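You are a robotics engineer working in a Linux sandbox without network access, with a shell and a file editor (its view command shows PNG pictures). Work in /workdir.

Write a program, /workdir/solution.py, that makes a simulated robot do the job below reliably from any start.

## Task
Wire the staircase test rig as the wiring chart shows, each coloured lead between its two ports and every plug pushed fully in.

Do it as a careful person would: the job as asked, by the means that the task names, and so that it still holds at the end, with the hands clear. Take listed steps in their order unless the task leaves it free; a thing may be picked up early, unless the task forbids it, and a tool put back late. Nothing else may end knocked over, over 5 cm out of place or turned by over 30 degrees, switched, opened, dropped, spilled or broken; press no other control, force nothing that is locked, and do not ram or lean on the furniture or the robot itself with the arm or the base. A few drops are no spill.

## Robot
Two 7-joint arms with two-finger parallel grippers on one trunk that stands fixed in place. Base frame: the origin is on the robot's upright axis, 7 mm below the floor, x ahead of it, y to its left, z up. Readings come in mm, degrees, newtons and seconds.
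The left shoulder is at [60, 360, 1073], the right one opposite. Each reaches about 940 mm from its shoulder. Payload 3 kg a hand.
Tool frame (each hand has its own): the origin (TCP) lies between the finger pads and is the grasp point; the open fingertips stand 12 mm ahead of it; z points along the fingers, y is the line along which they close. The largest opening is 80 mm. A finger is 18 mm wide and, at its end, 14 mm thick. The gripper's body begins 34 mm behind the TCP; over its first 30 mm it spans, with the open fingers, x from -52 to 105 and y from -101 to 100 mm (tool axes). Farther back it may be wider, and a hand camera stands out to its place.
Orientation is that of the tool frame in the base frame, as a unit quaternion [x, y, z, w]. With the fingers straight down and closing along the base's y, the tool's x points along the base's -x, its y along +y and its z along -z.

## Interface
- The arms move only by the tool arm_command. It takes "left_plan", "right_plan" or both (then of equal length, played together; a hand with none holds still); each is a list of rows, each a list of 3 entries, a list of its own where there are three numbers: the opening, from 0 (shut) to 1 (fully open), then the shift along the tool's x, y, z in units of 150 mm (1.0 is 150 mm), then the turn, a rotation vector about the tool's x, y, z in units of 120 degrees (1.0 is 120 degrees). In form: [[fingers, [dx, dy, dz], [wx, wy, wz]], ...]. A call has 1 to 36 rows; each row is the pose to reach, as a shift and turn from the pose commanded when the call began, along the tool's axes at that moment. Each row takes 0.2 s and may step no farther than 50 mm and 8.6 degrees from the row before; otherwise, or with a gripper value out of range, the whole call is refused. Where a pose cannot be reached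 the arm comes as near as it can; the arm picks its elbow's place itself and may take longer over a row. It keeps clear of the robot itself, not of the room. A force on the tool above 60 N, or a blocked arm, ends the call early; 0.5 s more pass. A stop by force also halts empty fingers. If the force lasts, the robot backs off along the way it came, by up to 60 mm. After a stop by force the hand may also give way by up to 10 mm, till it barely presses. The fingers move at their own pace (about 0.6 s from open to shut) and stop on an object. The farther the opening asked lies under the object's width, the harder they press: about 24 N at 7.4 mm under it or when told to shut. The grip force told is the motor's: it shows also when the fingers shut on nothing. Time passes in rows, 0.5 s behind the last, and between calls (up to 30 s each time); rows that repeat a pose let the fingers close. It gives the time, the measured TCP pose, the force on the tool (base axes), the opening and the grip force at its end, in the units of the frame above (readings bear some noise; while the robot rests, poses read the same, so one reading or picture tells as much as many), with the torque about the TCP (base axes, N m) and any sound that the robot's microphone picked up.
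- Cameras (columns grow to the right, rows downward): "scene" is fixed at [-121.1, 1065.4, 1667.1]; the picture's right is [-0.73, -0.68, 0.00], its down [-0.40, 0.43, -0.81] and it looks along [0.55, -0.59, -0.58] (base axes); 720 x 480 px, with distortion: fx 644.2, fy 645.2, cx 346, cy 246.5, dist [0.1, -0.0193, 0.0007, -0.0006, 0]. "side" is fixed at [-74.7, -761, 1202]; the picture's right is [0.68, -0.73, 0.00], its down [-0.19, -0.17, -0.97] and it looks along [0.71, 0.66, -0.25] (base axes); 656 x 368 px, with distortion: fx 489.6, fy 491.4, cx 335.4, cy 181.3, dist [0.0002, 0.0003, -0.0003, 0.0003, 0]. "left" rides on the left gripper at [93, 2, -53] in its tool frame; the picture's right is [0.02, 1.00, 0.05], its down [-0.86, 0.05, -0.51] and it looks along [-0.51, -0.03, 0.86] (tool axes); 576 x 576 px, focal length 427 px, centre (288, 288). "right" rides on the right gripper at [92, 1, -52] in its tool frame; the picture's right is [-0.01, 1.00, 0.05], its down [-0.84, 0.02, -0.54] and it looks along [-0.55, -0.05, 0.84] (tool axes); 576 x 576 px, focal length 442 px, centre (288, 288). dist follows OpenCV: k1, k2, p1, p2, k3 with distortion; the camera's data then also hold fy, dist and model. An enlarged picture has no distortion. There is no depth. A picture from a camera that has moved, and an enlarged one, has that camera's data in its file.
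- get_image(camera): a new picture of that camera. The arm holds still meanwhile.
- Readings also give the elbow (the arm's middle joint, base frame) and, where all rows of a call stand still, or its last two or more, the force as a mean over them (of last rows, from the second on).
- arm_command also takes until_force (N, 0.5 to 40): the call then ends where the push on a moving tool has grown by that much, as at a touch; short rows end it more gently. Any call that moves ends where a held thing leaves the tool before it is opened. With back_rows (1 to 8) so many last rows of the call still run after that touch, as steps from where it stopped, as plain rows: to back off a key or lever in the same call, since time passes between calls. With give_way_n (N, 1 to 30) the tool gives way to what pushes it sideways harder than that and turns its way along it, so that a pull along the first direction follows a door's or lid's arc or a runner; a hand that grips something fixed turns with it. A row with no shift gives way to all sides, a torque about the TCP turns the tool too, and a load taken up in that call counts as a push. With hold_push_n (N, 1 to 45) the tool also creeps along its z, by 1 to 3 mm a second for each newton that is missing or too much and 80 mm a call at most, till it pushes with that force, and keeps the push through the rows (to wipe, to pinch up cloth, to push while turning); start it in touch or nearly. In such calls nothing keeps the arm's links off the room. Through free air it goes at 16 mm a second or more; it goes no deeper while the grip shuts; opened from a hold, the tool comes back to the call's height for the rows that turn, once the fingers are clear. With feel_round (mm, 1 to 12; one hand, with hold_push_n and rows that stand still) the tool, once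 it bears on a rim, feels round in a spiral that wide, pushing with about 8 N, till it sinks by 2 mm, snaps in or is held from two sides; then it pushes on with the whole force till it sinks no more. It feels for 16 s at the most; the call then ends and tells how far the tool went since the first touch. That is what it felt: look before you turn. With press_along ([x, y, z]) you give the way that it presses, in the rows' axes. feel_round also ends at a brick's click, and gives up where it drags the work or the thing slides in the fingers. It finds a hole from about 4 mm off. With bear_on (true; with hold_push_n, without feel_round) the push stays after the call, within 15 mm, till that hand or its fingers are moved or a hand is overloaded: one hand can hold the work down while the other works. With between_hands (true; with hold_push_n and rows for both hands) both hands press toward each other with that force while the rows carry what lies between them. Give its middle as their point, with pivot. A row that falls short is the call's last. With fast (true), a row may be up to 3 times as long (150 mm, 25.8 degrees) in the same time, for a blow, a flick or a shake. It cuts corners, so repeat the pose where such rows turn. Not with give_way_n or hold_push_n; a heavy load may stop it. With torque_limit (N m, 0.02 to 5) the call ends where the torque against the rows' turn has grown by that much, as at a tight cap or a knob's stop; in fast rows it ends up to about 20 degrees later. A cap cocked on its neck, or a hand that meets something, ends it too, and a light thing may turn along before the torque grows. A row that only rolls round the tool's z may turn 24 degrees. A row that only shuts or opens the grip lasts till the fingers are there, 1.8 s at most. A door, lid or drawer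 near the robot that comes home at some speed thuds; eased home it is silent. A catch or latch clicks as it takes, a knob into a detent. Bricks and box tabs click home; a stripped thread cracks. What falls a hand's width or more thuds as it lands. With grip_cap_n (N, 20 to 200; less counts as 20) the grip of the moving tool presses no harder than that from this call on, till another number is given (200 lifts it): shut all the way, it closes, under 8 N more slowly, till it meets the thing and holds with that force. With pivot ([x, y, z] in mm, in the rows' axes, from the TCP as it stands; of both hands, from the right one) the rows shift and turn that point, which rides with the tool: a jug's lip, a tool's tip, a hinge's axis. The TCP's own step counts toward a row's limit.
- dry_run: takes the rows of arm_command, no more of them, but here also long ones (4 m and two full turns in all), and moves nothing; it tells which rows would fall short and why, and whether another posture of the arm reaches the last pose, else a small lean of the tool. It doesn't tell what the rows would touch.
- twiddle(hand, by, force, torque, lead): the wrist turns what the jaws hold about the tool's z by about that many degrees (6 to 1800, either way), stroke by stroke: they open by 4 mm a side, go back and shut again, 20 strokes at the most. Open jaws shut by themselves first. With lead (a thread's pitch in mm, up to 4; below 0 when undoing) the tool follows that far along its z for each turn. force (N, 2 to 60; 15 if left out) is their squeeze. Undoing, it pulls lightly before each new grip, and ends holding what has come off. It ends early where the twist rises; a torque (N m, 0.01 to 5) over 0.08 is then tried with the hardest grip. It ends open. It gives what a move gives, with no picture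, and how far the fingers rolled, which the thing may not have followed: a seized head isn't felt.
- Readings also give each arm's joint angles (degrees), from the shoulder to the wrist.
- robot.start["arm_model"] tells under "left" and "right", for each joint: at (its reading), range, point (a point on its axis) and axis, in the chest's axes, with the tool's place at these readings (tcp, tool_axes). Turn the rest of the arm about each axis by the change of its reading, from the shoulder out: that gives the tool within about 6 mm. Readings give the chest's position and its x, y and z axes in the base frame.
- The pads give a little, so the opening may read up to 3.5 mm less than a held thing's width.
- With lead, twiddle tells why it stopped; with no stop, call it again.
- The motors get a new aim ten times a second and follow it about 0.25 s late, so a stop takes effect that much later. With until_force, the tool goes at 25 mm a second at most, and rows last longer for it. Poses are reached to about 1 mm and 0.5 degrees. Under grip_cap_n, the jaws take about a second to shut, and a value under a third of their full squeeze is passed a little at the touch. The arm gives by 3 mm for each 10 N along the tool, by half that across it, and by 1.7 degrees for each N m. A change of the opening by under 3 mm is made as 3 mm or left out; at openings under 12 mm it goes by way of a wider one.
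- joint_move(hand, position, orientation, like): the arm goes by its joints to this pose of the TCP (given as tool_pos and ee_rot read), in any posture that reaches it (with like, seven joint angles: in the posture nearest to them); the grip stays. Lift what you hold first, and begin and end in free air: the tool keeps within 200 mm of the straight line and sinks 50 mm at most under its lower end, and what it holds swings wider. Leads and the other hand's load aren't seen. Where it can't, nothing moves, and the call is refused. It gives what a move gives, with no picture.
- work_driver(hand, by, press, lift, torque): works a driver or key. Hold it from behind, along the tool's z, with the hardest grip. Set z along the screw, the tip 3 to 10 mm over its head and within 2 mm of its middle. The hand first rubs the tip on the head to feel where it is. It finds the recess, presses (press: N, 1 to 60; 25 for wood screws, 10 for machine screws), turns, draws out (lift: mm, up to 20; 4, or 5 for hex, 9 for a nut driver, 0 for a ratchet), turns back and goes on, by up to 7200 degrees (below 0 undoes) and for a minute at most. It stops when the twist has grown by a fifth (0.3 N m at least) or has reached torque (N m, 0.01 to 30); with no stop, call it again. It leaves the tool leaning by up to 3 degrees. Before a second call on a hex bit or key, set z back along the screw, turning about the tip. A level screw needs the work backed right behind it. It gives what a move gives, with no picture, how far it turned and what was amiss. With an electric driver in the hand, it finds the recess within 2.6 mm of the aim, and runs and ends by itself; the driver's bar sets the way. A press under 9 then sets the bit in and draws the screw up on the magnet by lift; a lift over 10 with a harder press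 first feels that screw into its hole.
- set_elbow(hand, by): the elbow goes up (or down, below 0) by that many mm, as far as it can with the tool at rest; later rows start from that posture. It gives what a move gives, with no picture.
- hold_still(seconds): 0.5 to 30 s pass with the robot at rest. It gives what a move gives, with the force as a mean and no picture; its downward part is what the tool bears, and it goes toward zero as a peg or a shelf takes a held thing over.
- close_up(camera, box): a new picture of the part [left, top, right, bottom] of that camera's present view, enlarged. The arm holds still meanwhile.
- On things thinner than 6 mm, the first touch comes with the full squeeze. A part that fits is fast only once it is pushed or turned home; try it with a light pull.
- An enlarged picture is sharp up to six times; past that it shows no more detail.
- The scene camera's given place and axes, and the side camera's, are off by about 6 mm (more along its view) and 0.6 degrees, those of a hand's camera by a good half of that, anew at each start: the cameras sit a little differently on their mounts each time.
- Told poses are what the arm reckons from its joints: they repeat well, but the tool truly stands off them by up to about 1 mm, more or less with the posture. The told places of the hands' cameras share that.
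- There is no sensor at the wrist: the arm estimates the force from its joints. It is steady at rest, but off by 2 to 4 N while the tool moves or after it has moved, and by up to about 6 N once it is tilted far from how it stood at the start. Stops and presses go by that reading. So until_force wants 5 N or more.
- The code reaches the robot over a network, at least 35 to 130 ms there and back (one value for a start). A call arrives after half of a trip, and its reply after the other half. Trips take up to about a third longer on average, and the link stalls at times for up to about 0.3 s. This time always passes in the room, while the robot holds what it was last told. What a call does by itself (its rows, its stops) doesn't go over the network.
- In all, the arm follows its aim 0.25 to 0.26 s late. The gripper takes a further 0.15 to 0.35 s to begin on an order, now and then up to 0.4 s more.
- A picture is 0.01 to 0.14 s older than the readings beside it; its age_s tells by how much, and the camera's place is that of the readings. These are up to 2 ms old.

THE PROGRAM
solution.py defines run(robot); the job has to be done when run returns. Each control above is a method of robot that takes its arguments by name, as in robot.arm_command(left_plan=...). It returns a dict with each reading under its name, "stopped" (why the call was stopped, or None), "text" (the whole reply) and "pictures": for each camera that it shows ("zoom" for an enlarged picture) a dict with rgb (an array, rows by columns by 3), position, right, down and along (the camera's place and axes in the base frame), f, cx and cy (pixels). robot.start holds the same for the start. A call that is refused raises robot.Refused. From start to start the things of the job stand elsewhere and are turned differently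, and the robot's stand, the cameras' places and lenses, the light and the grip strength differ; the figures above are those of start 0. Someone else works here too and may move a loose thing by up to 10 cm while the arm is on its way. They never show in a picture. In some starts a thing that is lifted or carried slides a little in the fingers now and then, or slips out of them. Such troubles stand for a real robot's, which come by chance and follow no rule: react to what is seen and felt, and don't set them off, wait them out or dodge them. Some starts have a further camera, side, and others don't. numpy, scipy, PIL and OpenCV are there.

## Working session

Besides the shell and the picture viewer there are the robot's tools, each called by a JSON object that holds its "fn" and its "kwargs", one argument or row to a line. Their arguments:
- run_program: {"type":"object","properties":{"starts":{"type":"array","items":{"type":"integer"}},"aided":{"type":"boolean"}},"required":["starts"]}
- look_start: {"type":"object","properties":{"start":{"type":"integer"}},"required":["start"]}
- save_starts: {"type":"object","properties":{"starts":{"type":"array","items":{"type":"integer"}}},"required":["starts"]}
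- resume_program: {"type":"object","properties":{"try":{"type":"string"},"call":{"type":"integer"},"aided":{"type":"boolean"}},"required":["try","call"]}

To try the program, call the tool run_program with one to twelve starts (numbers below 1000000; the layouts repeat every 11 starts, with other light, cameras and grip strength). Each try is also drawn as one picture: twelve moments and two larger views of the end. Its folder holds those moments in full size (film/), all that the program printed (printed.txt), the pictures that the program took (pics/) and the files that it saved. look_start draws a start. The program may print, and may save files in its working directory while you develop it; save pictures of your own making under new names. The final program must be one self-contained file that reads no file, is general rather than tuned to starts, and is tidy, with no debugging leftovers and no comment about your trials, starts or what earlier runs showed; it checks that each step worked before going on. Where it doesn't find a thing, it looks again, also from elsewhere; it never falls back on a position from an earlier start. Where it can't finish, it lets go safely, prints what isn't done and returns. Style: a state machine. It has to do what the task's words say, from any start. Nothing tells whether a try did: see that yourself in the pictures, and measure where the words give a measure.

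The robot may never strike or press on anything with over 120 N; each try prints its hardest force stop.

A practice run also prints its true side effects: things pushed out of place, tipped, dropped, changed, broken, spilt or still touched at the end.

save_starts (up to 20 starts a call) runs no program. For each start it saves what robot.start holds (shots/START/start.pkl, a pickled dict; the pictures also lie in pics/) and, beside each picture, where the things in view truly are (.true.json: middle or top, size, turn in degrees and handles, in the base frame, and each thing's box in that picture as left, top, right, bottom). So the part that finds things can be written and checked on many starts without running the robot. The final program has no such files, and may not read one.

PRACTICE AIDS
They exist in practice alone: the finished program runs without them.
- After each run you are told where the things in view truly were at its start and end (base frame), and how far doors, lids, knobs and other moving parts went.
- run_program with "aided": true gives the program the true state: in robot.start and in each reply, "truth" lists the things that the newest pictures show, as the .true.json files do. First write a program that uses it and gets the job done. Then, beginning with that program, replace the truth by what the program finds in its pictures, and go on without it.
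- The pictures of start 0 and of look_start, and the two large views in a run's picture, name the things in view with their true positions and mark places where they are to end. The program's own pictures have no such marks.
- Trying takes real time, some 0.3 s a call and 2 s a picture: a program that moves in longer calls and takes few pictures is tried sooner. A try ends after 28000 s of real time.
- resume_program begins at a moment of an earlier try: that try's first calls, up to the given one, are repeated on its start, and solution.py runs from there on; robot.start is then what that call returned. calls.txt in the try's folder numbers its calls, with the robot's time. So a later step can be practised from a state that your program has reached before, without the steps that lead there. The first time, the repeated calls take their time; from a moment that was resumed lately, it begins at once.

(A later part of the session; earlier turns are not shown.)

```bash
cd /workdir && cat src/30_see.py
```

```text
def relative_to_bench(picture, likely_bench):
    """The picture's colours as multiples of the bench top's colour around each pixel."""
    rgb = cv2.GaussianBlur(picture.rgb.astype(np.float32), (0, 0), 0.7) + 2.0
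    small = cv2.resize(rgb, None, fx=0.25, fy=0.25, interpolation=cv2.INTER_AREA)
    typical = np.median(rgb[likely_bench] if likely_bench.any() else rgb.reshape(-1, 3), axis=0)
    bench = np.broadcast_to(typical, small.shape)
    for _ in range(3):
        change = np.log(small / bench)
        alike = ((np.ptp(change, axis=2) < 0.1) & (np.abs(change.mean(axis=2)) < 0.25)).astype(np.float32)
        weight = cv2.GaussianBlur(alike, (0, 0), 8)[..., None]
        bench = (cv2.GaussianBlur(small * alike[..., None], (0, 0), 8) + 1e-3 * typical) / (weight + 1e-3)
    return rgb / cv2.resize(bench, rgb.shape[1::-1])


def label_colours(ratio):
    """For each pixel the lead colour that it shows, or FREE."""
    r, g, b = np.moveaxis(ratio, -1, 0)
    hue = np.clip((g - b) / np.maximum(r - b, 0.05), -0.1, 1.5)
    labels = np.full(r.shape, FREE, np.uint8)
    labels[((b - r) / b > 0.62) | (((b - r) / b > 0.42) & (b > 0.95))] = BLUE
    labels[(hue > 0.62) & ((r - b) / r > 0.42) & (r > 0.6)] = YELLOW
    labels[(r - g) / r - 0.5 * hue > 0.38] = RED
    fringe = grown(labels != FREE, 2)
    labels[~fringe & (hue <= 0.62) & ((r - g) / r > 0.17) & ((r - b) / r > 0.22) & (g < 0.85)] = BROWN
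    labels[~grown(labels != FREE, 2) & (np.maximum(r, g) < 0.56)] = BLACK
    return labels


def plug_solids(scale, roll):
    """Points on a plug's rounded body, rolled about its axis, and on its boot."""
    ball = np.array([heading(yaw, pitch) for yaw in range(0, 360, 18) for pitch in range(-90, 91, 18)])
    core = HALF_BODY - BODY_ROUNDING
    corners = box((BODY_ROUNDING - BODY, -BODY_ROUNDING), (-core, core), (-core, core))
    body = (corners[:, None] + BODY_ROUNDING * ball).reshape(-1, 3)
    ring = np.array([heading(90, pitch) for pitch in range(0, 360, 15)])
    boot = np.vstack([ring * BOOT_RADII[0] - [BODY, 0, 0], ring * BOOT_RADII[1] - [BODY + BOOT, 0, 0]])
    return Rotation.from_euler("x", roll, degrees=True).apply(body) * scale, boot * scale


def plug_outline(picture, plug, solids):
    """Pixels along a plug's outline, a millimetre apart, and the outward step of a millimetre at each."""
    per_mm = picture.f / picture.to_local(plug.origin)[2]
    hulls = [cv2.convexHull(picture.project(plug.to_base(solid)).astype(np.float32))[:, 0] for solid in solids]
    cord = picture.project(plug.to_base([solids[1][:, 0].min(), 0, 0]))
    pixels, normals = [], []
    for hull, other in zip(hulls, hulls[::-1]):
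        edges = np.roll(hull, -1, axis=0) - hull
        lengths = np.linalg.norm(edges, axis=1) + 1e-9
        starts = np.r_[0, np.cumsum(lengths)]
        along = np.arange(0, starts[-1], per_mm)
        edge = np.searchsorted(starts, along, "right") - 1
        direction = edges[edge] / lengths[edge, None]
        points = hull[edge] + direction * (along - starts[edge])[:, None]
        keep = np.array([cv2.pointPolygonTest(other, tuple(point), True) < -0.5 * per_mm for point in points.tolist()])
        keep &= np.linalg.norm(points - cord, axis=1) > 0.9 * BOOT_RADII[1] * per_mm
        pixels.append(points[keep])
        normals.append(direction[keep][:, ::-1] * [per_mm, -per_mm])
    return np.vstack(pixels), np.vstack(normals)


def fit_plug(picture, likeness, hidden, plug, scale, turn_axis, stages, trust=0.0):
    """Shifts and turns a plug in the plane across `turn_axis` till `likeness` falls most across its outline.

    Each stage gives the reach of the shifts along and across the plug and their step, then the reach
    and the step of the turns, then the rolls to try. `trust` is the price of each millimetre or degree.
    Also gives the share of the visible outline that is borne out, and that outline's length.
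    """
    def values(image, pixels):
        return cv2.remap(image, pixels.astype(np.float32), None, cv2.INTER_LINEAR)

    def span(reach, step):
        return np.arange(-reach, reach + step / 2, step)

    visible = (~hidden).astype(np.float32)
    share = length = 0.0
    for along, across, step, turn_reach, turn_step, rolls in stages:
        middle = plug.to_base([-BODY / 2, 0, 0])
        per_mm = picture.f / picture.to_local(middle)[2]
        band = max(1.0, step)
        soft = cv2.GaussianBlur(likeness.astype(np.float32), (0, 0), 0.6 * band * per_mm)
        directions = [plug.axes[:, 0], np.cross(turn_axis, plug.axes[:, 0])]
        shifts = box(span(along, step), span(across, step)) @ directions
        moves = (picture.project(middle + shifts) - picture.project(middle))[:, None]
        options = []
        for solids, angle in itertools.product([plug_solids(scale, roll) for roll in rolls], span(turn_reach, turn_step)):
            axes = Rotation.from_rotvec(angle * turn_axis, degrees=True).as_matrix() @ plug.axes
            turned = Frame(middle + axes[:, 0] * BODY / 2, axes)
            pixels, normals = plug_outline(picture, turned, solids)
            seen = values(visible, pixels + moves)
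            inside, outside = (values(soft, pixels + moves + way * normals) for way in (-band, band))
            support, flaws = (seen * (inside - outside)).sum(axis=1), (seen * (1 - inside) ** 2).sum(axis=1)
            score = (support - flaws) / (seen.sum(axis=1) + 10.0) - trust * (np.linalg.norm(shifts, axis=1) + abs(angle))
            k = score.argmax()
            options.append((score[k], support[k], seen[k].sum(), Frame(turned.origin + shifts[k], axes)))
        _, support, length, plug = max(options, key=lambda option: option[0])
        share = support / max(length, 1.0)
    return plug, share, length


# Which way each lead's colour differs from the bench's, in log red/green, green/blue and brightness.
LEAD_TINTS = np.array([[0.8, 0.6, 0], [-0.1, -0.2, -0.97], [0.1, 1.0, 0], [1.0, -0.05, 0], [-0.65, -0.76, 0]])


def likeness_to(picture, colour, plug):
    """From 0 to 1: how much each pixel looks like the plug of that colour that is about there."""
    r, g, b = np.moveaxis(np.log(cv2.GaussianBlur(picture.rgb.astype(np.float32), (0, 0), 0.7) + 6.0), -1, 0)
    looks = np.dstack([r - g, g - b, np.max([r, g, b], axis=0) * (colour == BLACK)])
    looks -= np.median(looks[picture.covering(plug.to_base(box((-90, 0), (-40, 40), (-40, 10))))], axis=0)
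    along = looks @ LEAD_TINTS[colour]
    strength = along - 0.8 * np.linalg.norm(looks - along[..., None] * LEAD_TINTS[colour], axis=2)
    level = np.percentile(strength[picture.covering(plug.to_base(box((-45, 5), (-7, 7), (-7, 7))))], 88)
    return np.clip((strength / max(level, 0.25) - 0.2) / 0.5, 0, 1)


def find_lying_plugs(picture, labels, colour, rig):
    """What looks like plugs of one colour lying on the bench, the clearest first."""
    mask = labels == colour
    hidden = (labels == UNSEEN) | grown((labels < FREE) & (labels != BLACK) & ~mask, 1)
    level = (rig.bench + HALF_BODY * rig.scale) * UP
    rows, cols = np.nonzero(mask)
    places = picture.on_plane(np.column_stack([cols, rows]), level)
    thickness = distance_to(~mask)[rows, cols] * picture.to_local(places)[:, 2] / picture.f
    found = []
    for _ in range(8):
        if not len(thickness) or thickness.max() < 0.7 * HALF_BODY:
            break
        place = places[thickness.argmax()]
        start = Frame.pointing(place + [BODY / 2, 0, 0], 0.0)
        plug, share, length = fit_plug(picture, mask, hidden, start, rig.scale, UP,
                                       [(14, 14, 2.0, 175, 10, [0]), (3, 3, 0.5, 10, 2, [0, 45])])
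        thickness[np.linalg.norm(places - place, axis=1) < 8] = 0
        middle = plug.to_base([-BODY / 2, 0, 0])
        known = any(np.linalg.norm(other.to_local(middle) + [BODY / 2, 0, 0]) < 10 for other, _ in found)
        if share > 0.5 and length > 50 and not known:
            found.append((plug, share))
            local = plug.to_local(places)
            thickness[(np.abs(local[:, 0] + BODY / 2) < BODY / 2 + 4) & (np.abs(local[:, 1]) < HALF_BODY + 2)] = 0
    return [plug for plug, _ in sorted(found, key=lambda item: -item[1])]


class BenchMap:
    """What lies where on the bench, and how high it stands, in cells of 1 mm along the rig's axes."""

    CORNER = np.array([-260.0, -820.0])
    SHAPE = (600, 1640)
    FOOTPRINT = np.vstack([box(np.arange(-BODY, 0, 0.5), np.arange(-6, 6.1, 0.5), [0]),
                           box(np.arange(-BODY - BOOT, PIN, 0.5), np.arange(-1.5, 1.6, 0.5), [0])])

    def __init__(self, rig):
        self.rig = rig
        self.cells = np.full(self.SHAPE, UNSEEN, np.uint8)
        self.plugs = {colour: [] for colour in range(len(COLOURS))}
        self.x, self.y = np.indices(self.SHAPE) + self.CORNER[:, None, None]
        self.grid = self.x[..., None] * rig.inward + self.y[..., None] * rig.leftward + rig.spot(0, 0, CORD_RADIUS)
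        self.tops = self.heights([])

    def index(self, points):
        at = np.rint(self.rig.to_local(points)[..., :2] - self.CORNER).astype(int)
        at = np.minimum(np.maximum(at, 0), np.array(self.SHAPE) - 1)
        return at[..., 0], at[..., 1]

    def heights(self, taken_ports):
        """The height of what stands on each cell or within 6 mm of it; leads don't count."""
        rig, x, y = self.rig, np.abs(self.x - self.rig.depth / 2), np.abs(self.y)
        tops = np.full(self.SHAPE, -100.0, np.float32)
        tops[(self.cells == BLOCKED) & (self.x > -100) & (rig.distance(self.grid) > 30)] = 400.0
        tops[(self.x > rig.depth + 50) & (y < rig.half_length + 75)] = 400.0
        tops[(x < 14) & (y < rig.half_length + 24)] = BRACKET_HEIGHT
        tops[(x < rig.depth / 2) & (y < rig.half_length)] = RIG_HEIGHT * rig.scale
        tops[(x < rig.depth / 2 - 8) & (y < rig.half_length - 18)] = ROCKER_HEIGHT * rig.scale
        for port in taken_ports:
            beside = np.abs(self.y - PORT_Y[port] * rig.scale)
            tops[(beside < HALF_BODY) & (self.x <= 0) & (self.x > -BODY - BOOT)] = PORT_HEIGHT + HALF_BODY
        return cv2.dilate(tops, disc_kernel(6))

    def clears(self, points):
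        return bool(np.all(points[..., 2] - self.rig.bench > self.tops[self.index(points)] + 4.0))

    def update(self, picture, fingers, taken_ports):
        """Enters what the picture shows."""
        rig = self.rig
        around_plug = box((-BODY - BOOT - 3, 0), (-10, 10), (-10, 10))
        hidden = picture.covering(rig.solid(4.0), *fingers,
                                  *(rig.seat(port).to_base(around_plug) for port in taken_ports))
        ratio = relative_to_bench(picture, ~hidden & picture.covering(
            np.array([rig.spot(x, y) for x, y in box((-180, 200), (-560, 560))])))
        labels = label_colours(ratio)
        change = np.log(ratio)
        strange = (np.ptp(change, axis=2) > 0.16) | (change.mean(axis=2) > 0.2) | (change.mean(axis=2) < -0.42)
        labels[(labels == FREE) & strange] = BLOCKED
        labels[hidden] = UNSEEN

        pixels = np.clip(picture.project(self.grid), -1e4, 1e4).astype(np.float32)
        offset = self.grid - picture.origin
        pixels[np.hypot(offset[..., 0], offset[..., 1]) > -2.2 * offset[..., 2]] = -1e4
        pixels[[0, -1]] = pixels[:, [0, -1]] = -1e4
        cells = cv2.remap(labels, pixels, None, cv2.INTER_NEAREST, borderValue=UNSEEN)
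        seen = cells != UNSEEN
        bulky = (distance_to(distance_to(cells == FREE) > 22) < 25) & (cells != FREE) & seen
        _, patches, sizes, _ = cv2.connectedComponentsWithStats(bulky.astype(np.uint8))
        bulky &= sizes[patches, cv2.CC_STAT_AREA] > 900

        rows, cols = np.nonzero(labels < FREE)
        at = self.index(picture.on_plane(np.column_stack([cols, rows]), rig.spot(0, 0, CORD_RADIUS)))
        no_lead = bulky[at] | ~seen[at]
        labels[rows[no_lead], cols[no_lead]] = BLOCKED
        shown = {colour: find_lying_plugs(picture, labels, colour, rig) for colour in self.plugs}

        # A plug is entered with its true outline, not with the wider one that a slanted view gives it.
        for colour, plugs in shown.items():
            for plug in plugs:
                own = picture.covering(plug.to_base(box((-BODY, 1), (-8, 8), (-7, 7))))
                labels[own & ((labels == colour) | (labels == BLACK))] = FREE
        cells = cv2.remap(labels, pixels, None, cv2.INTER_NEAREST, borderValue=UNSEEN)
        cells[cells == BLOCKED] = FREE
        cells[bulky] = BLOCKED
        self.cells[seen] = cells[seen]
        well_seen = distance_to(~seen) > 12
        for colour, plugs in shown.items():
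            plugs = [plug for plug in plugs if len(self.trace(colour, plug, 60.0)) > 3]
            earlier = [plug for plug in self.plugs[colour]
                       if not well_seen[self.index(plug.to_base(box((-BODY - BOOT, 0), [0], [0])))].all()
                       and all(np.linalg.norm(plug.origin - new.origin) > 10 for new in plugs)]
            self.plugs[colour] = (plugs + earlier)[:2]
            for plug in plugs:
                at = self.index(plug.to_base(self.FOOTPRINT * rig.scale))
                self.cells[at] = np.where(self.cells[at] < FREE, self.cells[at], colour)
        self.tops = self.heights(taken_ports)

    def trace(self, colour, plug, longest):
        """Points along the cord, 4 mm apart, from a plug's boot on for as far as the cord shows."""
        own = cv2.GaussianBlur((self.cells == colour).astype(np.float32), (0, 0), 1.3)
        covered = grown((self.cells < FREE) & (self.cells != colour), 2) | (self.cells > FREE)
        worth = np.maximum(np.minimum(own, 0.8) - 0.3, np.where(covered, -0.05, -0.6))
        turns = np.array([0, -5, 5, -12, 12, -22, 22.0])
        paths = plug.to_base([[[-(BODY + BOOT) * self.rig.scale, 0, 0]]])
        yaws, scores = np.array([yaw_of(-plug.axes[:, 0])]), np.zeros(1)
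        best, best_score = paths[0], 0.0
        for _ in range(int(longest / 4)):
            parent = np.repeat(np.arange(len(paths)), len(turns))
            turn = np.tile(turns, len(paths))
            yaws = yaws[parent] + turn
            ends = paths[parent, -1] + 4.0 * np.column_stack(
                [np.cos(np.radians(yaws)), np.sin(np.radians(yaws)), np.zeros(len(yaws))])
            gain = worth[self.index(ends)]
            visited = np.linalg.norm(paths[parent] - ends[:, None], axis=2).min(axis=1) < 3.0
            scores = scores[parent] + np.where(visited, np.minimum(gain, 0), gain) - (turn / 40) ** 2
            order = np.argsort(-scores)
            _, first = np.unique(np.rint(np.c_[ends[order, :2], yaws[order] / 8]), axis=0, return_index=True)
            keep = order[np.sort(first)[:50]]
            paths = np.concatenate([paths[parent[keep]], ends[keep, None]], axis=1)
            yaws, scores = yaws[keep], scores[keep]
            if scores[0] > best_score:
                best, best_score = paths[0], scores[0]
        return best

    def lies_under(self, colour):
        """Over how many millimetres other leads cross above this one."""
        gap = ~grown(self.cells == colour, 1) & grown((self.cells < FREE) & (self.cells != colour), 1)
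        length = 0
        for plug in self.plugs[colour]:
            line = np.vstack([plug.to_base(box(np.arange(PIN, -BODY - BOOT, -4), [0], [0])),
                              self.trace(colour, plug, CORD_LENGTH / 2)])
            length += gap[self.index(np.linspace(line[:-1], line[1:], 4, endpoint=False))].sum()
        return length
```

```bash
cd /workdir && cat src/40_plan.py
```

```text
# Points on the hand's underside, front and back, on its camera and on its fingers (tool frame).
HAND = np.vstack([
    box(np.linspace(-22, 22, 6), np.linspace(-102, 102, 26), [-34]),
    box((-42, -32, 32, 42), np.linspace(-102, 102, 26), [-37]),
    box((-52, 52), np.linspace(-102, 102, 26), (-42, -60, -80, -110)),
    box((65, 80, 100), (-22, 0, 22), [-42]),
    box([118], (-22, 0, 22), (-66, -100)),
    box((-11, 11), (-39, 39), [-20]),
    box((-9, 9), (-26, -12, 12, 26), [FINGER_TIP])])

GRIP_TILT, GRIP_BACK = 18.0, 20.5
WORK_FRONT, WORK_SIDE = -165.0, 560.0


def touch_height(tilt):
    """The TCP's height when the fingertips touch the bench."""
    return FINGER_TIP * np.cos(np.radians(tilt)) + FINGER_HALF_WIDTH * abs(np.sin(np.radians(tilt))) + 0.5


def middle_of(plug):
    return plug.to_base([-BODY / 2, 0, 0])


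class Hold:
    """How a plug sits in the fingers: its place in the tool frame, and the tilt that makes it level."""

    def __init__(self, pose, plug):
        self.place = pose.to_local(plug.origin) * [1, 0, 1]
        x, _, z = plug.axes[:, 0] @ pose.axes
        self.tilt = float(np.degrees(np.arctan2(z, -x)))

    def pose_for(self, origin, yaw):
        """The tool pose that has the plug level at that place."""
        pose = Pose(origin, yaw, self.tilt)
        return pose.shifted(-pose.axes @ self.place)

    def plug_at(self, pose):
        return Frame.pointing(pose.to_base(self.place), pose.yaw, pose.tilt - self.tilt)


class Job:
    """A grip on the bench: on a plug, to carry it off, or on a cord, to drag it along `route`."""

    def __init__(self, colour, arm, pose, opening, plug=None):
        self.colour, self.arm, self.pose, self.opening, self.plug = colour, arm, pose, opening, plug
        self.route = None


class Planner:
    """Finds grips and ways that are clear on the bench map."""

    def __init__(self, bench_map, arms):
        self.map, self.rig, self.arms = bench_map, bench_map.rig, arms
        self.failed_grips = []

    def nearest_first(self, point):
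        return sorted(self.arms, key=lambda arm: np.linalg.norm(arm.shoulder - point))

    def failures_at(self, pose):
        return sum(np.linalg.norm(failed.origin - pose.origin) < 8 for failed in self.failed_grips)

    def fits(self, arm, pose):
        return arm.reaches(pose) and self.map.clears(pose.to_base(HAND))

    def on_bench(self, arm, place, yaw, tilt):
        return Pose(place, arm.unwound(place, yaw), tilt).at_height(arm.rig.bench + touch_height(tilt))

    def grip_pose(self, arm, plug):
        return self.on_bench(arm, plug.to_base([-GRIP_BACK, 0, 0]), yaw_of(plug.axes[:, 0]), GRIP_TILT)

    def takeable(self, plug):
        """Whether a hand has room at the plug, whatever lies beside it on the bench."""
        return any(self.fits(arm, self.grip_pose(arm, plug)) for arm in self.nearest_first(plug.origin))

    def under_fingers(self, pose, inner, outer):
        """The cells on both sides of the fingertips' middle, between two distances from it."""
        tips = Frame.pointing(pose.to_base([0, 0, FINGER_TIP - 3]), pose.yaw)
        across = np.arange(inner, outer)
        return self.map.cells[self.map.index(tips.to_base(box(range(-11, 12), np.r_[across, -across], [0])))]

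    def free_opening(self, pose, openings, inner):
        """The first opening at which the fingers come down on bare bench, or None."""
        for opening in openings:
            cells = self.under_fingers(pose, inner or opening / 2 - 1, opening / 2 + FINGER_THICKNESS + 1.5)
            if np.count_nonzero(cells != FREE) <= 8:
                return opening
        return None

    def plug_grip(self, colour, plug, port):
        """A grip on a plug, by an arm that also reaches the port if there is one; or None."""
        jobs = []
        for arm in self.nearest_first(self.rig.ports[port]):
            pose = self.grip_pose(arm, plug)
            opening = self.fits(arm, pose) and self.free_opening(pose, (26.0, 22.0, 19.0), HALF_BODY + 3)
            if opening and self.failures_at(pose) < 2:
                jobs.append(Job(colour, arm, pose, opening, plug))
        return max(jobs, default=None, key=lambda job: job.arm.reaches(
            Hold(job.pose, plug).pose_for(self.rig.ports[port], self.rig.yaw)))

    def holds_only(self, colour, pose, opening):
        cells = self.under_fingers(pose, 0.5, opening / 2)
        own = np.count_nonzero(cells == colour)
        return own > 25 and np.count_nonzero(cells < FREE) - own < 0.5 * own

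    def cord_grip(self, colour, point, along):
        """A grip on the cord at a point where it runs along that yaw, or None."""
        for skew, tilt, arm in itertools.product((0, 30, -30, 55, -55), (10, -10, 25), self.nearest_first(point)):
            span = 2 * FINGER_HALF_WIDTH * np.tan(np.radians(abs(skew)))
            for yaw in sorted((along + skew, along + skew + 180), key=lambda yaw: abs(wrap(yaw + 20 * arm.side))):
                place = point - heading(yaw) * FINGER_TIP * np.sin(np.radians(tilt))
                pose = self.on_bench(arm, place, yaw, tilt)
                opening = self.fits(arm, pose) and self.free_opening(pose, (span + 20, span + 12), None)
                if opening and self.holds_only(colour, pose, opening) and not self.failures_at(pose):
                    return Job(colour, arm, pose, opening)
        return None

    def route(self, arm, poses, heights, load=np.zeros((0, 3))):
        """The poses at the first of the heights at which the way through them is clear, or None."""
        points = np.vstack([HAND, load])
        for height in heights:
            lifted = [pose.at_height(arm.rig.bench + height) for pose in poses]
            way = [pose for here, there in zip(lifted, lifted[1:]) for pose in here.towards(there, 8.0, 5.0)]
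            if all(arm.reaches(pose) and self.map.clears(pose.to_base(points)) for pose in way):
                return lifted
        return None

    def carry_route(self, arm, hold, goal):
        """The way of a held plug round the rig's front corner to above the goal, or None."""
        start = arm.pose
        _, y, _ = self.rig.to_local(start.origin)
        end = self.rig.half_length + 45
        corner = [Pose(self.rig.spot(-85, np.sign(y) * end), *goal.angles)] if abs(y) > end else []
        plug = hold.plug_at(start).to_base(box(np.linspace(-BODY, PIN, 7), (-7, 7), [-HALF_BODY]))
        return self.route(arm, [start, *corner, goal], (60, 75, 95, 130), start.to_local(plug))

    def towed(self, plug, length, target):
        """Where a plug comes to lie when its cord, held `length` from the boot, is drawn to the target."""
        boot = plug.to_base([-BODY - BOOT, 0, 0])
        away = (boot - target) * [1, 1, 0]
        pull = np.linalg.norm(away) - length
        if pull <= 0:
            return plug
        yaw = yaw_of(away) + wrap(yaw_of(plug.axes[:, 0]) - yaw_of(away)) * np.exp(-pull / 25)
        return Frame.pointing(boot - pull * heading(yaw_of(away)) + (BODY + BOOT) * heading(yaw), yaw)

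    def ease(self, plug, room):
        """From 0 to 1: how surely a plug that came to lie about there could be taken."""
        yaw = yaw_of(plug.axes[:, 0])
        variants = [Frame.pointing(plug.to_base([ahead, aside, 0]), yaw + turn)
                    for ahead, aside, turn in ((25, 0, 0), (10, 25, 25), (10, -25, -25))]
        if not self.takeable(plug):
            return 0.0
        return (1 + sum(map(self.takeable, variants))) / 4 * elbow_room(room[self.map.index(middle_of(plug))])

    def drag(self, colour, anchor):
        """A drag by the cord that leaves the lead's loose plugs easy to take, or None."""
        plugs, rig = self.map.plugs[colour], self.rig
        others = (self.map.cells != FREE) & (self.map.cells != colour) & ~grown(self.map.cells == colour, 3)
        room = distance_to(ndimage.binary_opening(others, np.ones((2, 2))))
        length = CORD_LENGTH * rig.scale
        targets = np.array([rig.spot(x, y, CORD_RADIUS) for x, y in box(
            np.arange(WORK_FRONT, 60 if anchor is None else -40, 30), np.arange(-WORK_SIDE, WORK_SIDE + 1, 35))])
        eases, options = {}, []
        for plug in plugs:
            cord = self.map.trace(colour, plug, length / 2 + 12 if anchor is None else length - 80)
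            for k in range(4, len(cord) - 2, 4):
                job = self.cord_grip(colour, cord[k], yaw_of(cord[k - 2] - cord[k + 2]))
                for target in targets if job else []:
                    distance = np.linalg.norm(target - cord[k])
                    if distance > 280 or anchor is not None and np.linalg.norm(target - anchor) > length - 4 * k - 20:
                        continue
                    moved = [self.towed(each, 4 * k if each is plug else length - 4 * k, target) for each in plugs]
                    if moved[plugs.index(plug)] is plug or any(
                            new is not old and rig.distance(np.linspace(old.origin, target, 20)).min() < 5
                            for old, new in zip(plugs, moved)):
                        continue
                    crossing = np.mean(room[self.map.index(np.linspace(cord[k], target, 60))] < 2)
                    effort = distance * (0.002 + 0.01 * crossing) + 0.008 * abs(job.opening - 20)
                    worth = self.worth_of(moved, target, room, eases) - effort
                    options.append((worth, job, cord[k - 2] - cord[k + 2], moved[plugs.index(plug)], target))
        for worth, job, to_plug, plug, target in sorted(options, key=lambda option: -option[0])[:150]:
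            backwards = 180.0 * (to_plug @ heading(job.pose.yaw) < 0)
            turn = wrap(yaw_of(plug.origin - target) + backwards - job.pose.yaw)
            for part in (1.0, 0.5) if worth > 0 else ():
                goal = Pose(target, job.pose.yaw + part * turn, 0.0)
                job.route = self.fits(job.arm, goal.at_height(rig.bench + touch_height(0))) and self.route(
                    job.arm, [job.pose, goal], (32, 55))
                if job.route:
                    return job
        return None

    def worth_of(self, plugs, target, room, known):
        """How good it is to have a lead's plugs lie so, with their cords running to the target."""
        eases = []
        for plug in plugs:
            key = tuple(np.rint(np.r_[plug.origin[:2] / 10, yaw_of(plug.axes[:, 0]) / 12]))
            if key not in known:
                known[key] = self.ease(plug, room)
            eases.append(known[key])
        if len(plugs) == 1:
            return 3 * eases[0]
        apart = [np.linalg.norm(np.linspace(target, other.to_base([PIN, 0, 0]), 30) - middle_of(plug), axis=1).min()
                 for plug, other in zip(plugs, plugs[::-1])]
        return sum(eases) + max(ease * elbow_room(gap - HALF_BODY) for ease, gap in zip(eases, apart))

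    def resting_place(self, arm, hold, taker, port, anchor):
        """The pose that lays a held plug in front of the rig where the taker can grip it, or None.

        Once let go, the plug may swing into line with its cord, so the place has to allow for that.
        """
        room = distance_to(self.map.cells != FREE)
        options = []
        for x, y in box(range(-140, -69, 10), range(-240, 241, 12)):
            middle = arm.rig.spot(x, y, HALF_BODY)
            if anchor is not None and np.linalg.norm(middle - anchor) > 0.68 * CORD_LENGTH:
                continue
            yaws = self.rig.yaw - arm.side * np.array([20, 45, 65, 90])
            plugs = [Frame.pointing(middle + heading(yaw) * BODY / 2, yaw) for yaw in yaws]
            takeable = [self.fits(taker, self.grip_pose(taker, plug)) for plug in plugs]
            for k in (0, 1):
                pose = Pose(hold.pose_for(plugs[k].origin, yaws[k]).origin, yaws[k], np.clip(hold.tilt, -10, 25))
                if takeable[k] and self.fits(arm, pose):
                    around = np.vstack([box((-28, -17, -6), range(-24, 25, 6), [0]), [[8, 0, 0], [-38, 0, 0]]])
                    free = np.minimum(room[self.map.index(plugs[k].to_base(around))], 16.0)
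                    worth = free.min() + free.mean() + 4 * sum(takeable) + 3 * k - 0.02 * abs(y - PORT_Y[port])
                    options.append((worth, pose))
        return max(options, key=lambda option: option[0])[1] if options else None


def elbow_room(distance):
    """From 0 to 1: whether a finger fits between a plug and what lies that far from its middle."""
    return float(np.clip((distance - 15) / 30, 0.1, 1))
```

```bash
cd /workdir && cat src/50_machine.py
```

```text
SAFE_HEIGHT = 130.0
HOVER_DEPTH, HOVER_RISE = -45.0, 10.0
ARM_STIFFNESS = 4.0
SEATED_GAP = 1.0
MOST_TROUBLES, MOST_TRIES = 25, 20

# Views for the left arm, mirrored for the right: the camera's place in the rig's frame, and what it aims at.
CALIBRATION_VIEWS = (((-300, 60, 200), 20, 0), ((-170, 280, 130), 110, 0), ((-100, 110, 170), 110, 5),
                     ((-170, -70, 130), 70, 0), ((-185, 10, 55), 10, 22), ((-185, 130, 55), 130, 22))
BENCH_VIEWS = {"front": ((-170, 60, 380), (-70, 60)), "side": ((-170, 400, 420), (20, 400)),
               "back": ((-100, 380, 400), (210, 380)), "end": ((-170, 620, 420), (40, 620))}


class WiringMachine:
    """The job as a state machine: each state is a method that returns the next one."""

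    def __init__(self, robot):
        self.robot = robot
        readings = dict(robot.start)
        self.arms = {name: Arm(robot, name, readings) for name in SIDE}
        self.arm = self.arms["left"]
        self.rig = self.wiring = self.map = self.planner = None
        self.seated = set()
        self.due_views, self.spare_views = [], []
        self.job = self.hold = self.port = self.sight_offset = None
        self.troubles = self.attempts = 0
        self.tries = [0] * len(COLOURS)

    def run(self):
        state = self.locate_rig
        while state:
            try:
                state = state()
            except (Trouble, self.robot.Refused) as trouble:
                print(f"{state.__name__}: {trouble}")
                state = self.after_trouble(state)

    def after_trouble(self, state):
        self.troubles += 1
        if state == self.finish:
            return self.report
        if self.troubles > (MOST_TROUBLES if self.wiring else 2):
            return self.finish
        return self.recover if self.wiring else self.locate_rig

    # What the states share.

    @property
    def other_arm(self):
        return self.arms[OTHER[self.arm.name]]

    def colour_of(self, port):
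        return next(colour for colour, ports in self.wiring.items() if port in ports)

    def open_ports(self, colour):
        return [port for port in self.wiring[colour] if port not in self.seated]

    def anchor(self, colour):
        """Where the cord leaves this lead's seated plug, if it has one."""
        for port in self.seated.intersection(self.wiring[colour]):
            return self.rig.seat(port).to_base([-BODY - BOOT, 0, 0])
        return None

    def port_for(self, colour, plug):
        return min(self.open_ports(colour), key=lambda port: np.linalg.norm(self.rig.ports[port] - plug.origin))

    def travel(self, arm, goal):
        """Moves an empty hand above the work, and keeps it in front of the chart."""
        ends, between = [arm.pose, goal], []
        if self.rig:
            ends = [pose.at_height(max(pose.origin[2], self.rig.bench + SAFE_HEIGHT)) for pose in ends]
            if np.linalg.norm(goal.origin - arm.pose.origin) > 60:
                between = [pose.shifted(-max(self.rig.to_local(pose.origin)[0], 0) * self.rig.inward) for pose in ends]
        arm.move(ends[0], *between, ends[1], goal)
        if not arm.is_at(goal):
            raise Trouble(f"the {arm.name} hand did not get where it was sent")

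    def park(self, arm):
        place = Pose([450, arm.side * 470, 1050], 0.0)
        if not arm.is_at(place):
            self.travel(arm, place)

    def work_with(self, arm):
        self.arm = arm
        self.park(self.other_arm)

    def look_from(self, arm, eye, target):
        self.work_with(arm)
        arm.asked_opening = FULL_OPENING
        self.travel(arm, arm.viewpoint(eye, target))
        return arm.look()

    def creep(self, *goals, force=8.0):
        """Moves slowly where nothing should be in the way."""
        if self.arm.move(*goals, step=10.0, until_force=force):
            raise Trouble("the hand met something, or lost what it held")

    def rise(self):
        pose = self.arm.pose
        if self.rig and pose.origin[2] < self.rig.bench + SAFE_HEIGHT - 5:
            self.arm.move(pose.at_height(self.rig.bench + SAFE_HEIGHT), step=15.0)

    def let_go(self):
        """Lowers what the hand holds till it rests, opens the fingers and lifts the hand clear."""
        arm = self.arm
        if arm.asked_opening == 0:
            if arm.opening > CORD_RADIUS:
                lowest = arm.rig.bench + touch_height(arm.pose.tilt)
                arm.move(arm.pose.at_height(lowest), step=4.0, until_force=6.0)
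            arm.set_fingers(arm.opening + 9.0)
        self.rise()

    def at_port(self, depth, aside=0.0, above=0.0):
        """The tool pose that has the held plug's pin that deep in its port."""
        rig = self.arm.rig
        return self.hold.pose_for(rig.seat(self.port).to_base([depth - PIN * rig.scale, aside, above]), rig.yaw)

    def depth(self):
        return (self.arm.pose.origin - self.at_port(0.0).origin) @ self.rig.inward

    def watch_port(self):
        """An enlarged picture of the port, from the side, by the other hand."""
        watcher = self.other_arm
        seat = watcher.rig.seat(self.port)
        target = seat.to_base([-50, 0, 5])
        place = watcher.viewpoint(seat.to_base([-120, watcher.side * 350, 90]), target, 15)
        if not watcher.is_at(place):
            watcher.asked_opening = FULL_OPENING
            self.travel(watcher, place)
        return watcher.look_closer(target, 75.0)

    def gap_at(self, picture, port, turn_axis):
        """How far the plug in a port stands off the rig's face; None if no plug shows there."""
        seat = self.arm.rig.seat(port)
        disc = picture.covering(seat.to_base(box((-1, 2), (-9, 9), (-9, 9))))
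        plug, share, _ = fit_plug(picture, likeness_to(picture, self.colour_of(port), seat), disc,
                                  Frame(seat.to_base([-6, 0, 0]), seat.axes), self.rig.scale, turn_axis,
                                  [(8, 2, 1.0, 0, 1, [0]), (1.2, 1.0, 0.2, 0, 1, [0, -15, 30])])
        return -seat.to_local(plug.origin)[0] if share > 0.3 else None

    def survey_anew(self, due=("front", "side")):
        self.due_views = [(self.arm, name) for name in due]
        self.spare_views = [view for view in itertools.product((self.arm, self.other_arm), BENCH_VIEWS)
                            if view not in self.due_views]
        return self.survey

    # Getting to know the place.

    def locate_rig(self):
        for x, (name, y) in itertools.product((740, 640), (("left", -20), ("right", -200), ("left", 200))):
            arm, target = self.arms[name], np.array([x, y, BENCH_GUESS + PORT_HEIGHT])
            self.rig = find_rig(self.look_from(arm, target + [-340, arm.side * 40, 230], target), target)
            if self.rig:
                return self.calibrate
        raise Trouble("the rig is not to be seen")

    def calibrate(self):
        """Each arm views the ports from several sides, which gives their places and its camera's true seat."""
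        for arm in (self.arm, self.other_arm):
            self.work_with(arm)
            rig, mirror, sightings = self.rig, np.array([1, arm.side, 1]), []
            for eye, aim, below in CALIBRATION_VIEWS:
                arm.move(arm.viewpoint(rig.to_base(eye * mirror), rig.to_base([0, aim, 0] * mirror), below))
                picture = arm.look()
                sightings.append((picture.data, *sight_ports(picture, rig)))
                if len(sightings[0][1]) < 5:
                    raise Trouble("too few ports show")
                rig, arm.mount, error = adjust(rig, sightings)
                if error > 1.0:
                    raise Trouble("the views of the ports don't agree")
            self.rig = arm.rig = rig
        return self.read_chart

    def read_chart(self):
        for back, y in itertools.product((-240, -340), (0, 120, -120)):
            picture = self.look_from(self.arm, self.rig.spot(back, y / 2, 340), self.rig.spot(300, y, 200))
            self.wiring = read_wiring(picture, self.rig)
            if self.wiring:
                self.map = BenchMap(self.rig)
                self.planner = Planner(self.map, list(self.arms.values()))
                self.survey_anew()
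                self.due_views = [(arm, name) for arm in (self.arm, self.other_arm) for name in ("back", "side")]
                return self.survey
        raise Trouble("the chart can't be read")

    # Finding the next thing to do.

    def survey(self):
        if len(self.seated) == len(PORT_Y):
            return self.inspect
        while self.due_views:
            arm, name = self.due_views.pop(0)
            (x, y, height), (aim_x, aim_y) = BENCH_VIEWS[name]
            picture = self.look_from(arm, self.rig.spot(x, arm.side * y, height), self.rig.spot(aim_x, arm.side * aim_y))
            self.enter(picture)
        return self.choose

    def enter(self, picture):
        self.map.update(picture, self.arm.fingers(3.0), self.seated)
        for colour, plugs in self.map.plugs.items():
            del plugs[len(self.open_ports(colour)):]

    def plug_jobs(self, colour):
        """Grips on this lead's plugs, the one nearest to its port first."""
        plugs = sorted(self.map.plugs[colour], key=lambda plug: self.rig.distance(plug.origin))
        jobs = (self.planner.plug_grip(colour, plug, self.port_for(colour, plug)) for plug in plugs)
        return [job for job in jobs if job]

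    def lies_well(self, colour):
        return bool(self.plug_jobs(colour)) and all(map(self.planner.takeable, self.map.plugs[colour]))

    def turn_of(self, colour):
        """Begun leads come first, then those on top, side by side, the handy and near ones first."""
        y = min((self.rig.to_local(plug.origin)[1] for plug in self.map.plugs[colour]), key=abs)
        covered = max(self.map.lies_under(colour), 1)
        begun = self.anchor(colour) is not None or abs(y) < self.rig.half_length
        return self.tries[colour] // 4, not begun, y < 0, covered, not self.lies_well(colour), abs(y)

    def choose(self):
        lost = any(len(self.open_ports(colour)) == 1 and not plugs for colour, plugs in self.map.plugs.items())
        found = [colour for colour, plugs in self.map.plugs.items() if plugs]
        for colour in [] if lost and self.spare_views else sorted(found, key=self.turn_of):
            drag = None if self.lies_well(colour) else self.planner.drag(colour, self.anchor(colour))
            self.job = drag or next(iter(self.plug_jobs(colour)), None)
            if self.job:
                return self.approach
        if not self.spare_views:
            raise Trouble("no loose plug is in view and within reach")
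        self.due_views.append(self.spare_views.pop(0))
        return self.survey

    # Taking hold.

    def approach(self):
        """Goes above the grip and looks whether all still lies as it did."""
        job = self.job
        self.tries[job.colour] += 1
        if self.tries[job.colour] > MOST_TRIES:
            return self.finish
        self.work_with(job.arm)
        job.arm.asked_opening = FULL_OPENING
        self.travel(job.arm, job.pose.at_height(self.rig.bench + SAFE_HEIGHT))
        self.enter(job.arm.look())
        if job.plug:
            near = [plug for plug in self.map.plugs[job.colour] if np.linalg.norm(plug.origin - job.plug.origin) < 10]
            if not near:
                self.planner.failed_grips.append(job.pose)
                return self.survey_anew()
            self.port = self.port_for(job.colour, near[0])
            self.job = self.planner.plug_grip(job.colour, near[0], self.port)
            return self.grip if self.job and self.job.arm is job.arm else self.choose
        if not self.planner.holds_only(job.colour, job.pose, job.opening):
            self.planner.failed_grips.append(job.pose)
            return self.survey_anew()
        return self.grip if self.planner.free_opening(job.pose, [job.opening], None) else self.choose

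    def grip(self):
        arm, job = self.arm, self.job
        self.planner.failed_grips.append(job.pose)
        if not arm.can_follow(job.pose):
            raise Trouble("the grip is out of reach")
        arm.asked_opening = job.opening
        arm.move(job.pose.at_height(self.rig.bench + ROCKER_HEIGHT), step=10.0)
        self.creep(job.pose.shifted(6.0 * UP))
        arm.move(job.pose.shifted(-3.0 * UP), step=1.5, until_force=6.0)
        if arm.pose.origin[2] > job.pose.origin[2] + (4.5 if job.plug else 2.5):
            raise Trouble("a finger came down on something")
        arm.move(arm.pose.shifted(0.5 * UP))
        width = arm.set_fingers(0.0) / self.rig.scale
        if not (10.3 < width < 13.5 if job.plug else 1.2 < width < 8.0):
            raise Trouble(f"the fingers closed to {arm.opening} mm")
        self.planner.failed_grips.pop()
        if not job.plug:
            return self.drag
        self.hold = Hold(arm.pose, job.plug)
        self.map.plugs[job.colour].remove(job.plug)
        seat = self.at_port(PIN)
        return self.carry if arm.reaches(seat) else self.set_down

    def drag(self):
        self.creep(*self.job.route, force=10.0)
        self.let_go()
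        return self.survey_anew()

    # Carrying.

    def carry_to(self, goal):
        route = self.planner.carry_route(self.arm, self.hold, goal)
        if not route:
            raise Trouble("there is no clear way for the plug")
        self.creep(*route, force=10.0)
        if self.arm.opening < 1.5 * HALF_BODY:
            raise Trouble("the plug has slipped from the fingers")

    def carry(self):
        self.carry_to(self.at_port(HOVER_DEPTH))
        self.attempts = 0
        return self.aim

    def set_down(self):
        """Lays the plug in front of the rig, for a new grip by the arm that is nearer to its port."""
        colour = self.colour_of(self.port)
        taker = self.planner.nearest_first(self.rig.ports[self.port])[0]
        place = self.planner.resting_place(self.arm, self.hold, taker, self.port, self.anchor(colour))
        if not place:
            raise Trouble("there is no free place for the plug")
        self.carry_to(place)
        self.let_go()
        return self.survey_anew(("side", "front") if self.anchor(colour) is None else ("front",))

    # Plugging in.

    def aim(self):
        """The other hand's camera finds how the plug sits in the fingers, and where the port is."""
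        arm, rig = self.arm, self.arm.rig
        self.attempts += 1
        if self.attempts > 4:
            return self.set_down
        self.creep(self.at_port(HOVER_DEPTH, above=HOVER_RISE))
        picture = self.watch_port()
        watched = self.other_arm.rig
        discs = find_discs(picture, watched, watched.ports[self.port], (22, 16), 4.0, 0.6, upper_part=True)
        disc = discs[0] if len(discs) else picture.project(watched.ports[self.port])
        self.sight_offset = disc - picture.project(rig.ports[self.port])
        picture.centre += self.sight_offset
        expected = self.hold.plug_at(arm.pose)
        near_finger = picture.covering(*arm.fingers(1.0)[arm.side > 0::2])
        plug, share, _ = fit_plug(picture, likeness_to(picture, self.colour_of(self.port), expected), near_finger,
                                  expected, rig.scale, rig.leftward,
                                  [(15, 9, 1.0, 45, 3, [0]), (1.5, 1.5, 0.25, 4, 1, [0])], trust=0.002)
        if share < 0.35:
            return self.set_down
        hold, self.hold = self.hold, Hold(arm.pose, plug)
        ahead, _, above = rig.axes.T @ (rig.ports[self.port] - self.at_port(PIN).origin)
        if not (8 < self.hold.tilt < 30 and 15 < ahead < 33 and above < -2 and arm.reaches(self.at_port(PIN - 8))):
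            return self.set_down
        return self.aim if abs(self.hold.tilt - hold.tilt) > 6 else self.insert

    def insert(self):
        """Feels the pin into the port with a light push."""
        for aside, above in ((0, 0), (0, 1.7), (0, -1.7), (2, 0), (-2, 0)):
            before = self.at_port(-4.0, aside, above)
            self.creep(before)
            self.arm.move(before.shifted(self.rig.inward))
            self.arm.move(self.at_port(9.0, aside, above), step=1.0, until_force=10.0)
            if self.depth() > 2.2:
                self.attempts = 0
                return self.push
        return self.aim

    def push(self):
        arm, inward = self.arm, self.arm.rig.inward
        self.seated.add(self.port)
        arm.move(arm.pose.shifted((PIN + 11.0 - self.depth()) * inward), step=1.0, until_force=40.0)
        load = -arm.force @ inward
        if load > 6.0:
            arm.move(arm.pose.shifted(-load / ARM_STIFFNESS * inward), step=2.0)
        arm.set_fingers(22.0)
        self.rise()
        return self.check_seat

    def check_seat(self):
        if self.sight_offset is None:
            return self.inspect
        picture = self.watch_port()
        picture.centre += self.sight_offset
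        gap = self.gap_at(picture, self.port, self.rig.leftward)
        if gap is None:
            self.seated.discard(self.port)
            raise Trouble("the plug is not in its port")
        if gap > SEATED_GAP and self.attempts < 2:
            return self.take_by_boot(gap)
        self.tries[self.colour_of(self.port)] = 0
        return self.survey_anew()

    def take_by_boot(self, gap):
        """Grips a plug that stands out of its port just behind its body, so as to push on that."""
        arm, rig = self.arm, self.arm.rig
        self.attempts += 1
        plug = Frame(rig.seat(self.port).to_base([-gap, 0, 0]), rig.axes)
        pose = Pose(plug.to_base([-BODY * rig.scale - 14.0, 0, 6.0]), rig.yaw, 10.0)
        self.hold = Hold(pose, plug)
        arm.asked_opening = 22.0
        self.travel(arm, pose.at_height(rig.bench + SAFE_HEIGHT))
        self.creep(pose)
        arm.set_fingers(0.0)
        return self.push

    # The end.

    def inspect(self):
        """Looks down on all the plugs once more."""
        for arm in (self.arm, self.other_arm):
            picture = self.look_from(arm, arm.rig.spot(-80, arm.side * 108, 235), arm.rig.spot(-20, arm.side * 108))
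            for port in np.flatnonzero(arm.side * PORT_Y > 0).tolist():
                gap = self.gap_at(picture, port, UP)
                if gap is None:
                    self.seated.discard(port)
                    raise Trouble("a plug has left its port")
                if gap > 1.5 * SEATED_GAP and self.attempts < 4:
                    self.port, self.sight_offset = port, None
                    return self.take_by_boot(gap)
        return self.finish

    def recover(self):
        self.let_go()
        self.park(self.other_arm)
        self.park(self.arm)
        return self.survey_anew()

    def finish(self):
        self.let_go()
        self.park(self.other_arm)
        self.park(self.arm)
        return self.report

    def report(self):
        undone = [COLOURS[colour] for colour in range(len(COLOURS)) if not self.wiring or self.open_ports(colour)]
        print(f"Not done: these leads are not fully plugged in: {', '.join(undone)}." if undone else "All leads are in.")


def run(robot):
    WiringMachine(robot).run()
```

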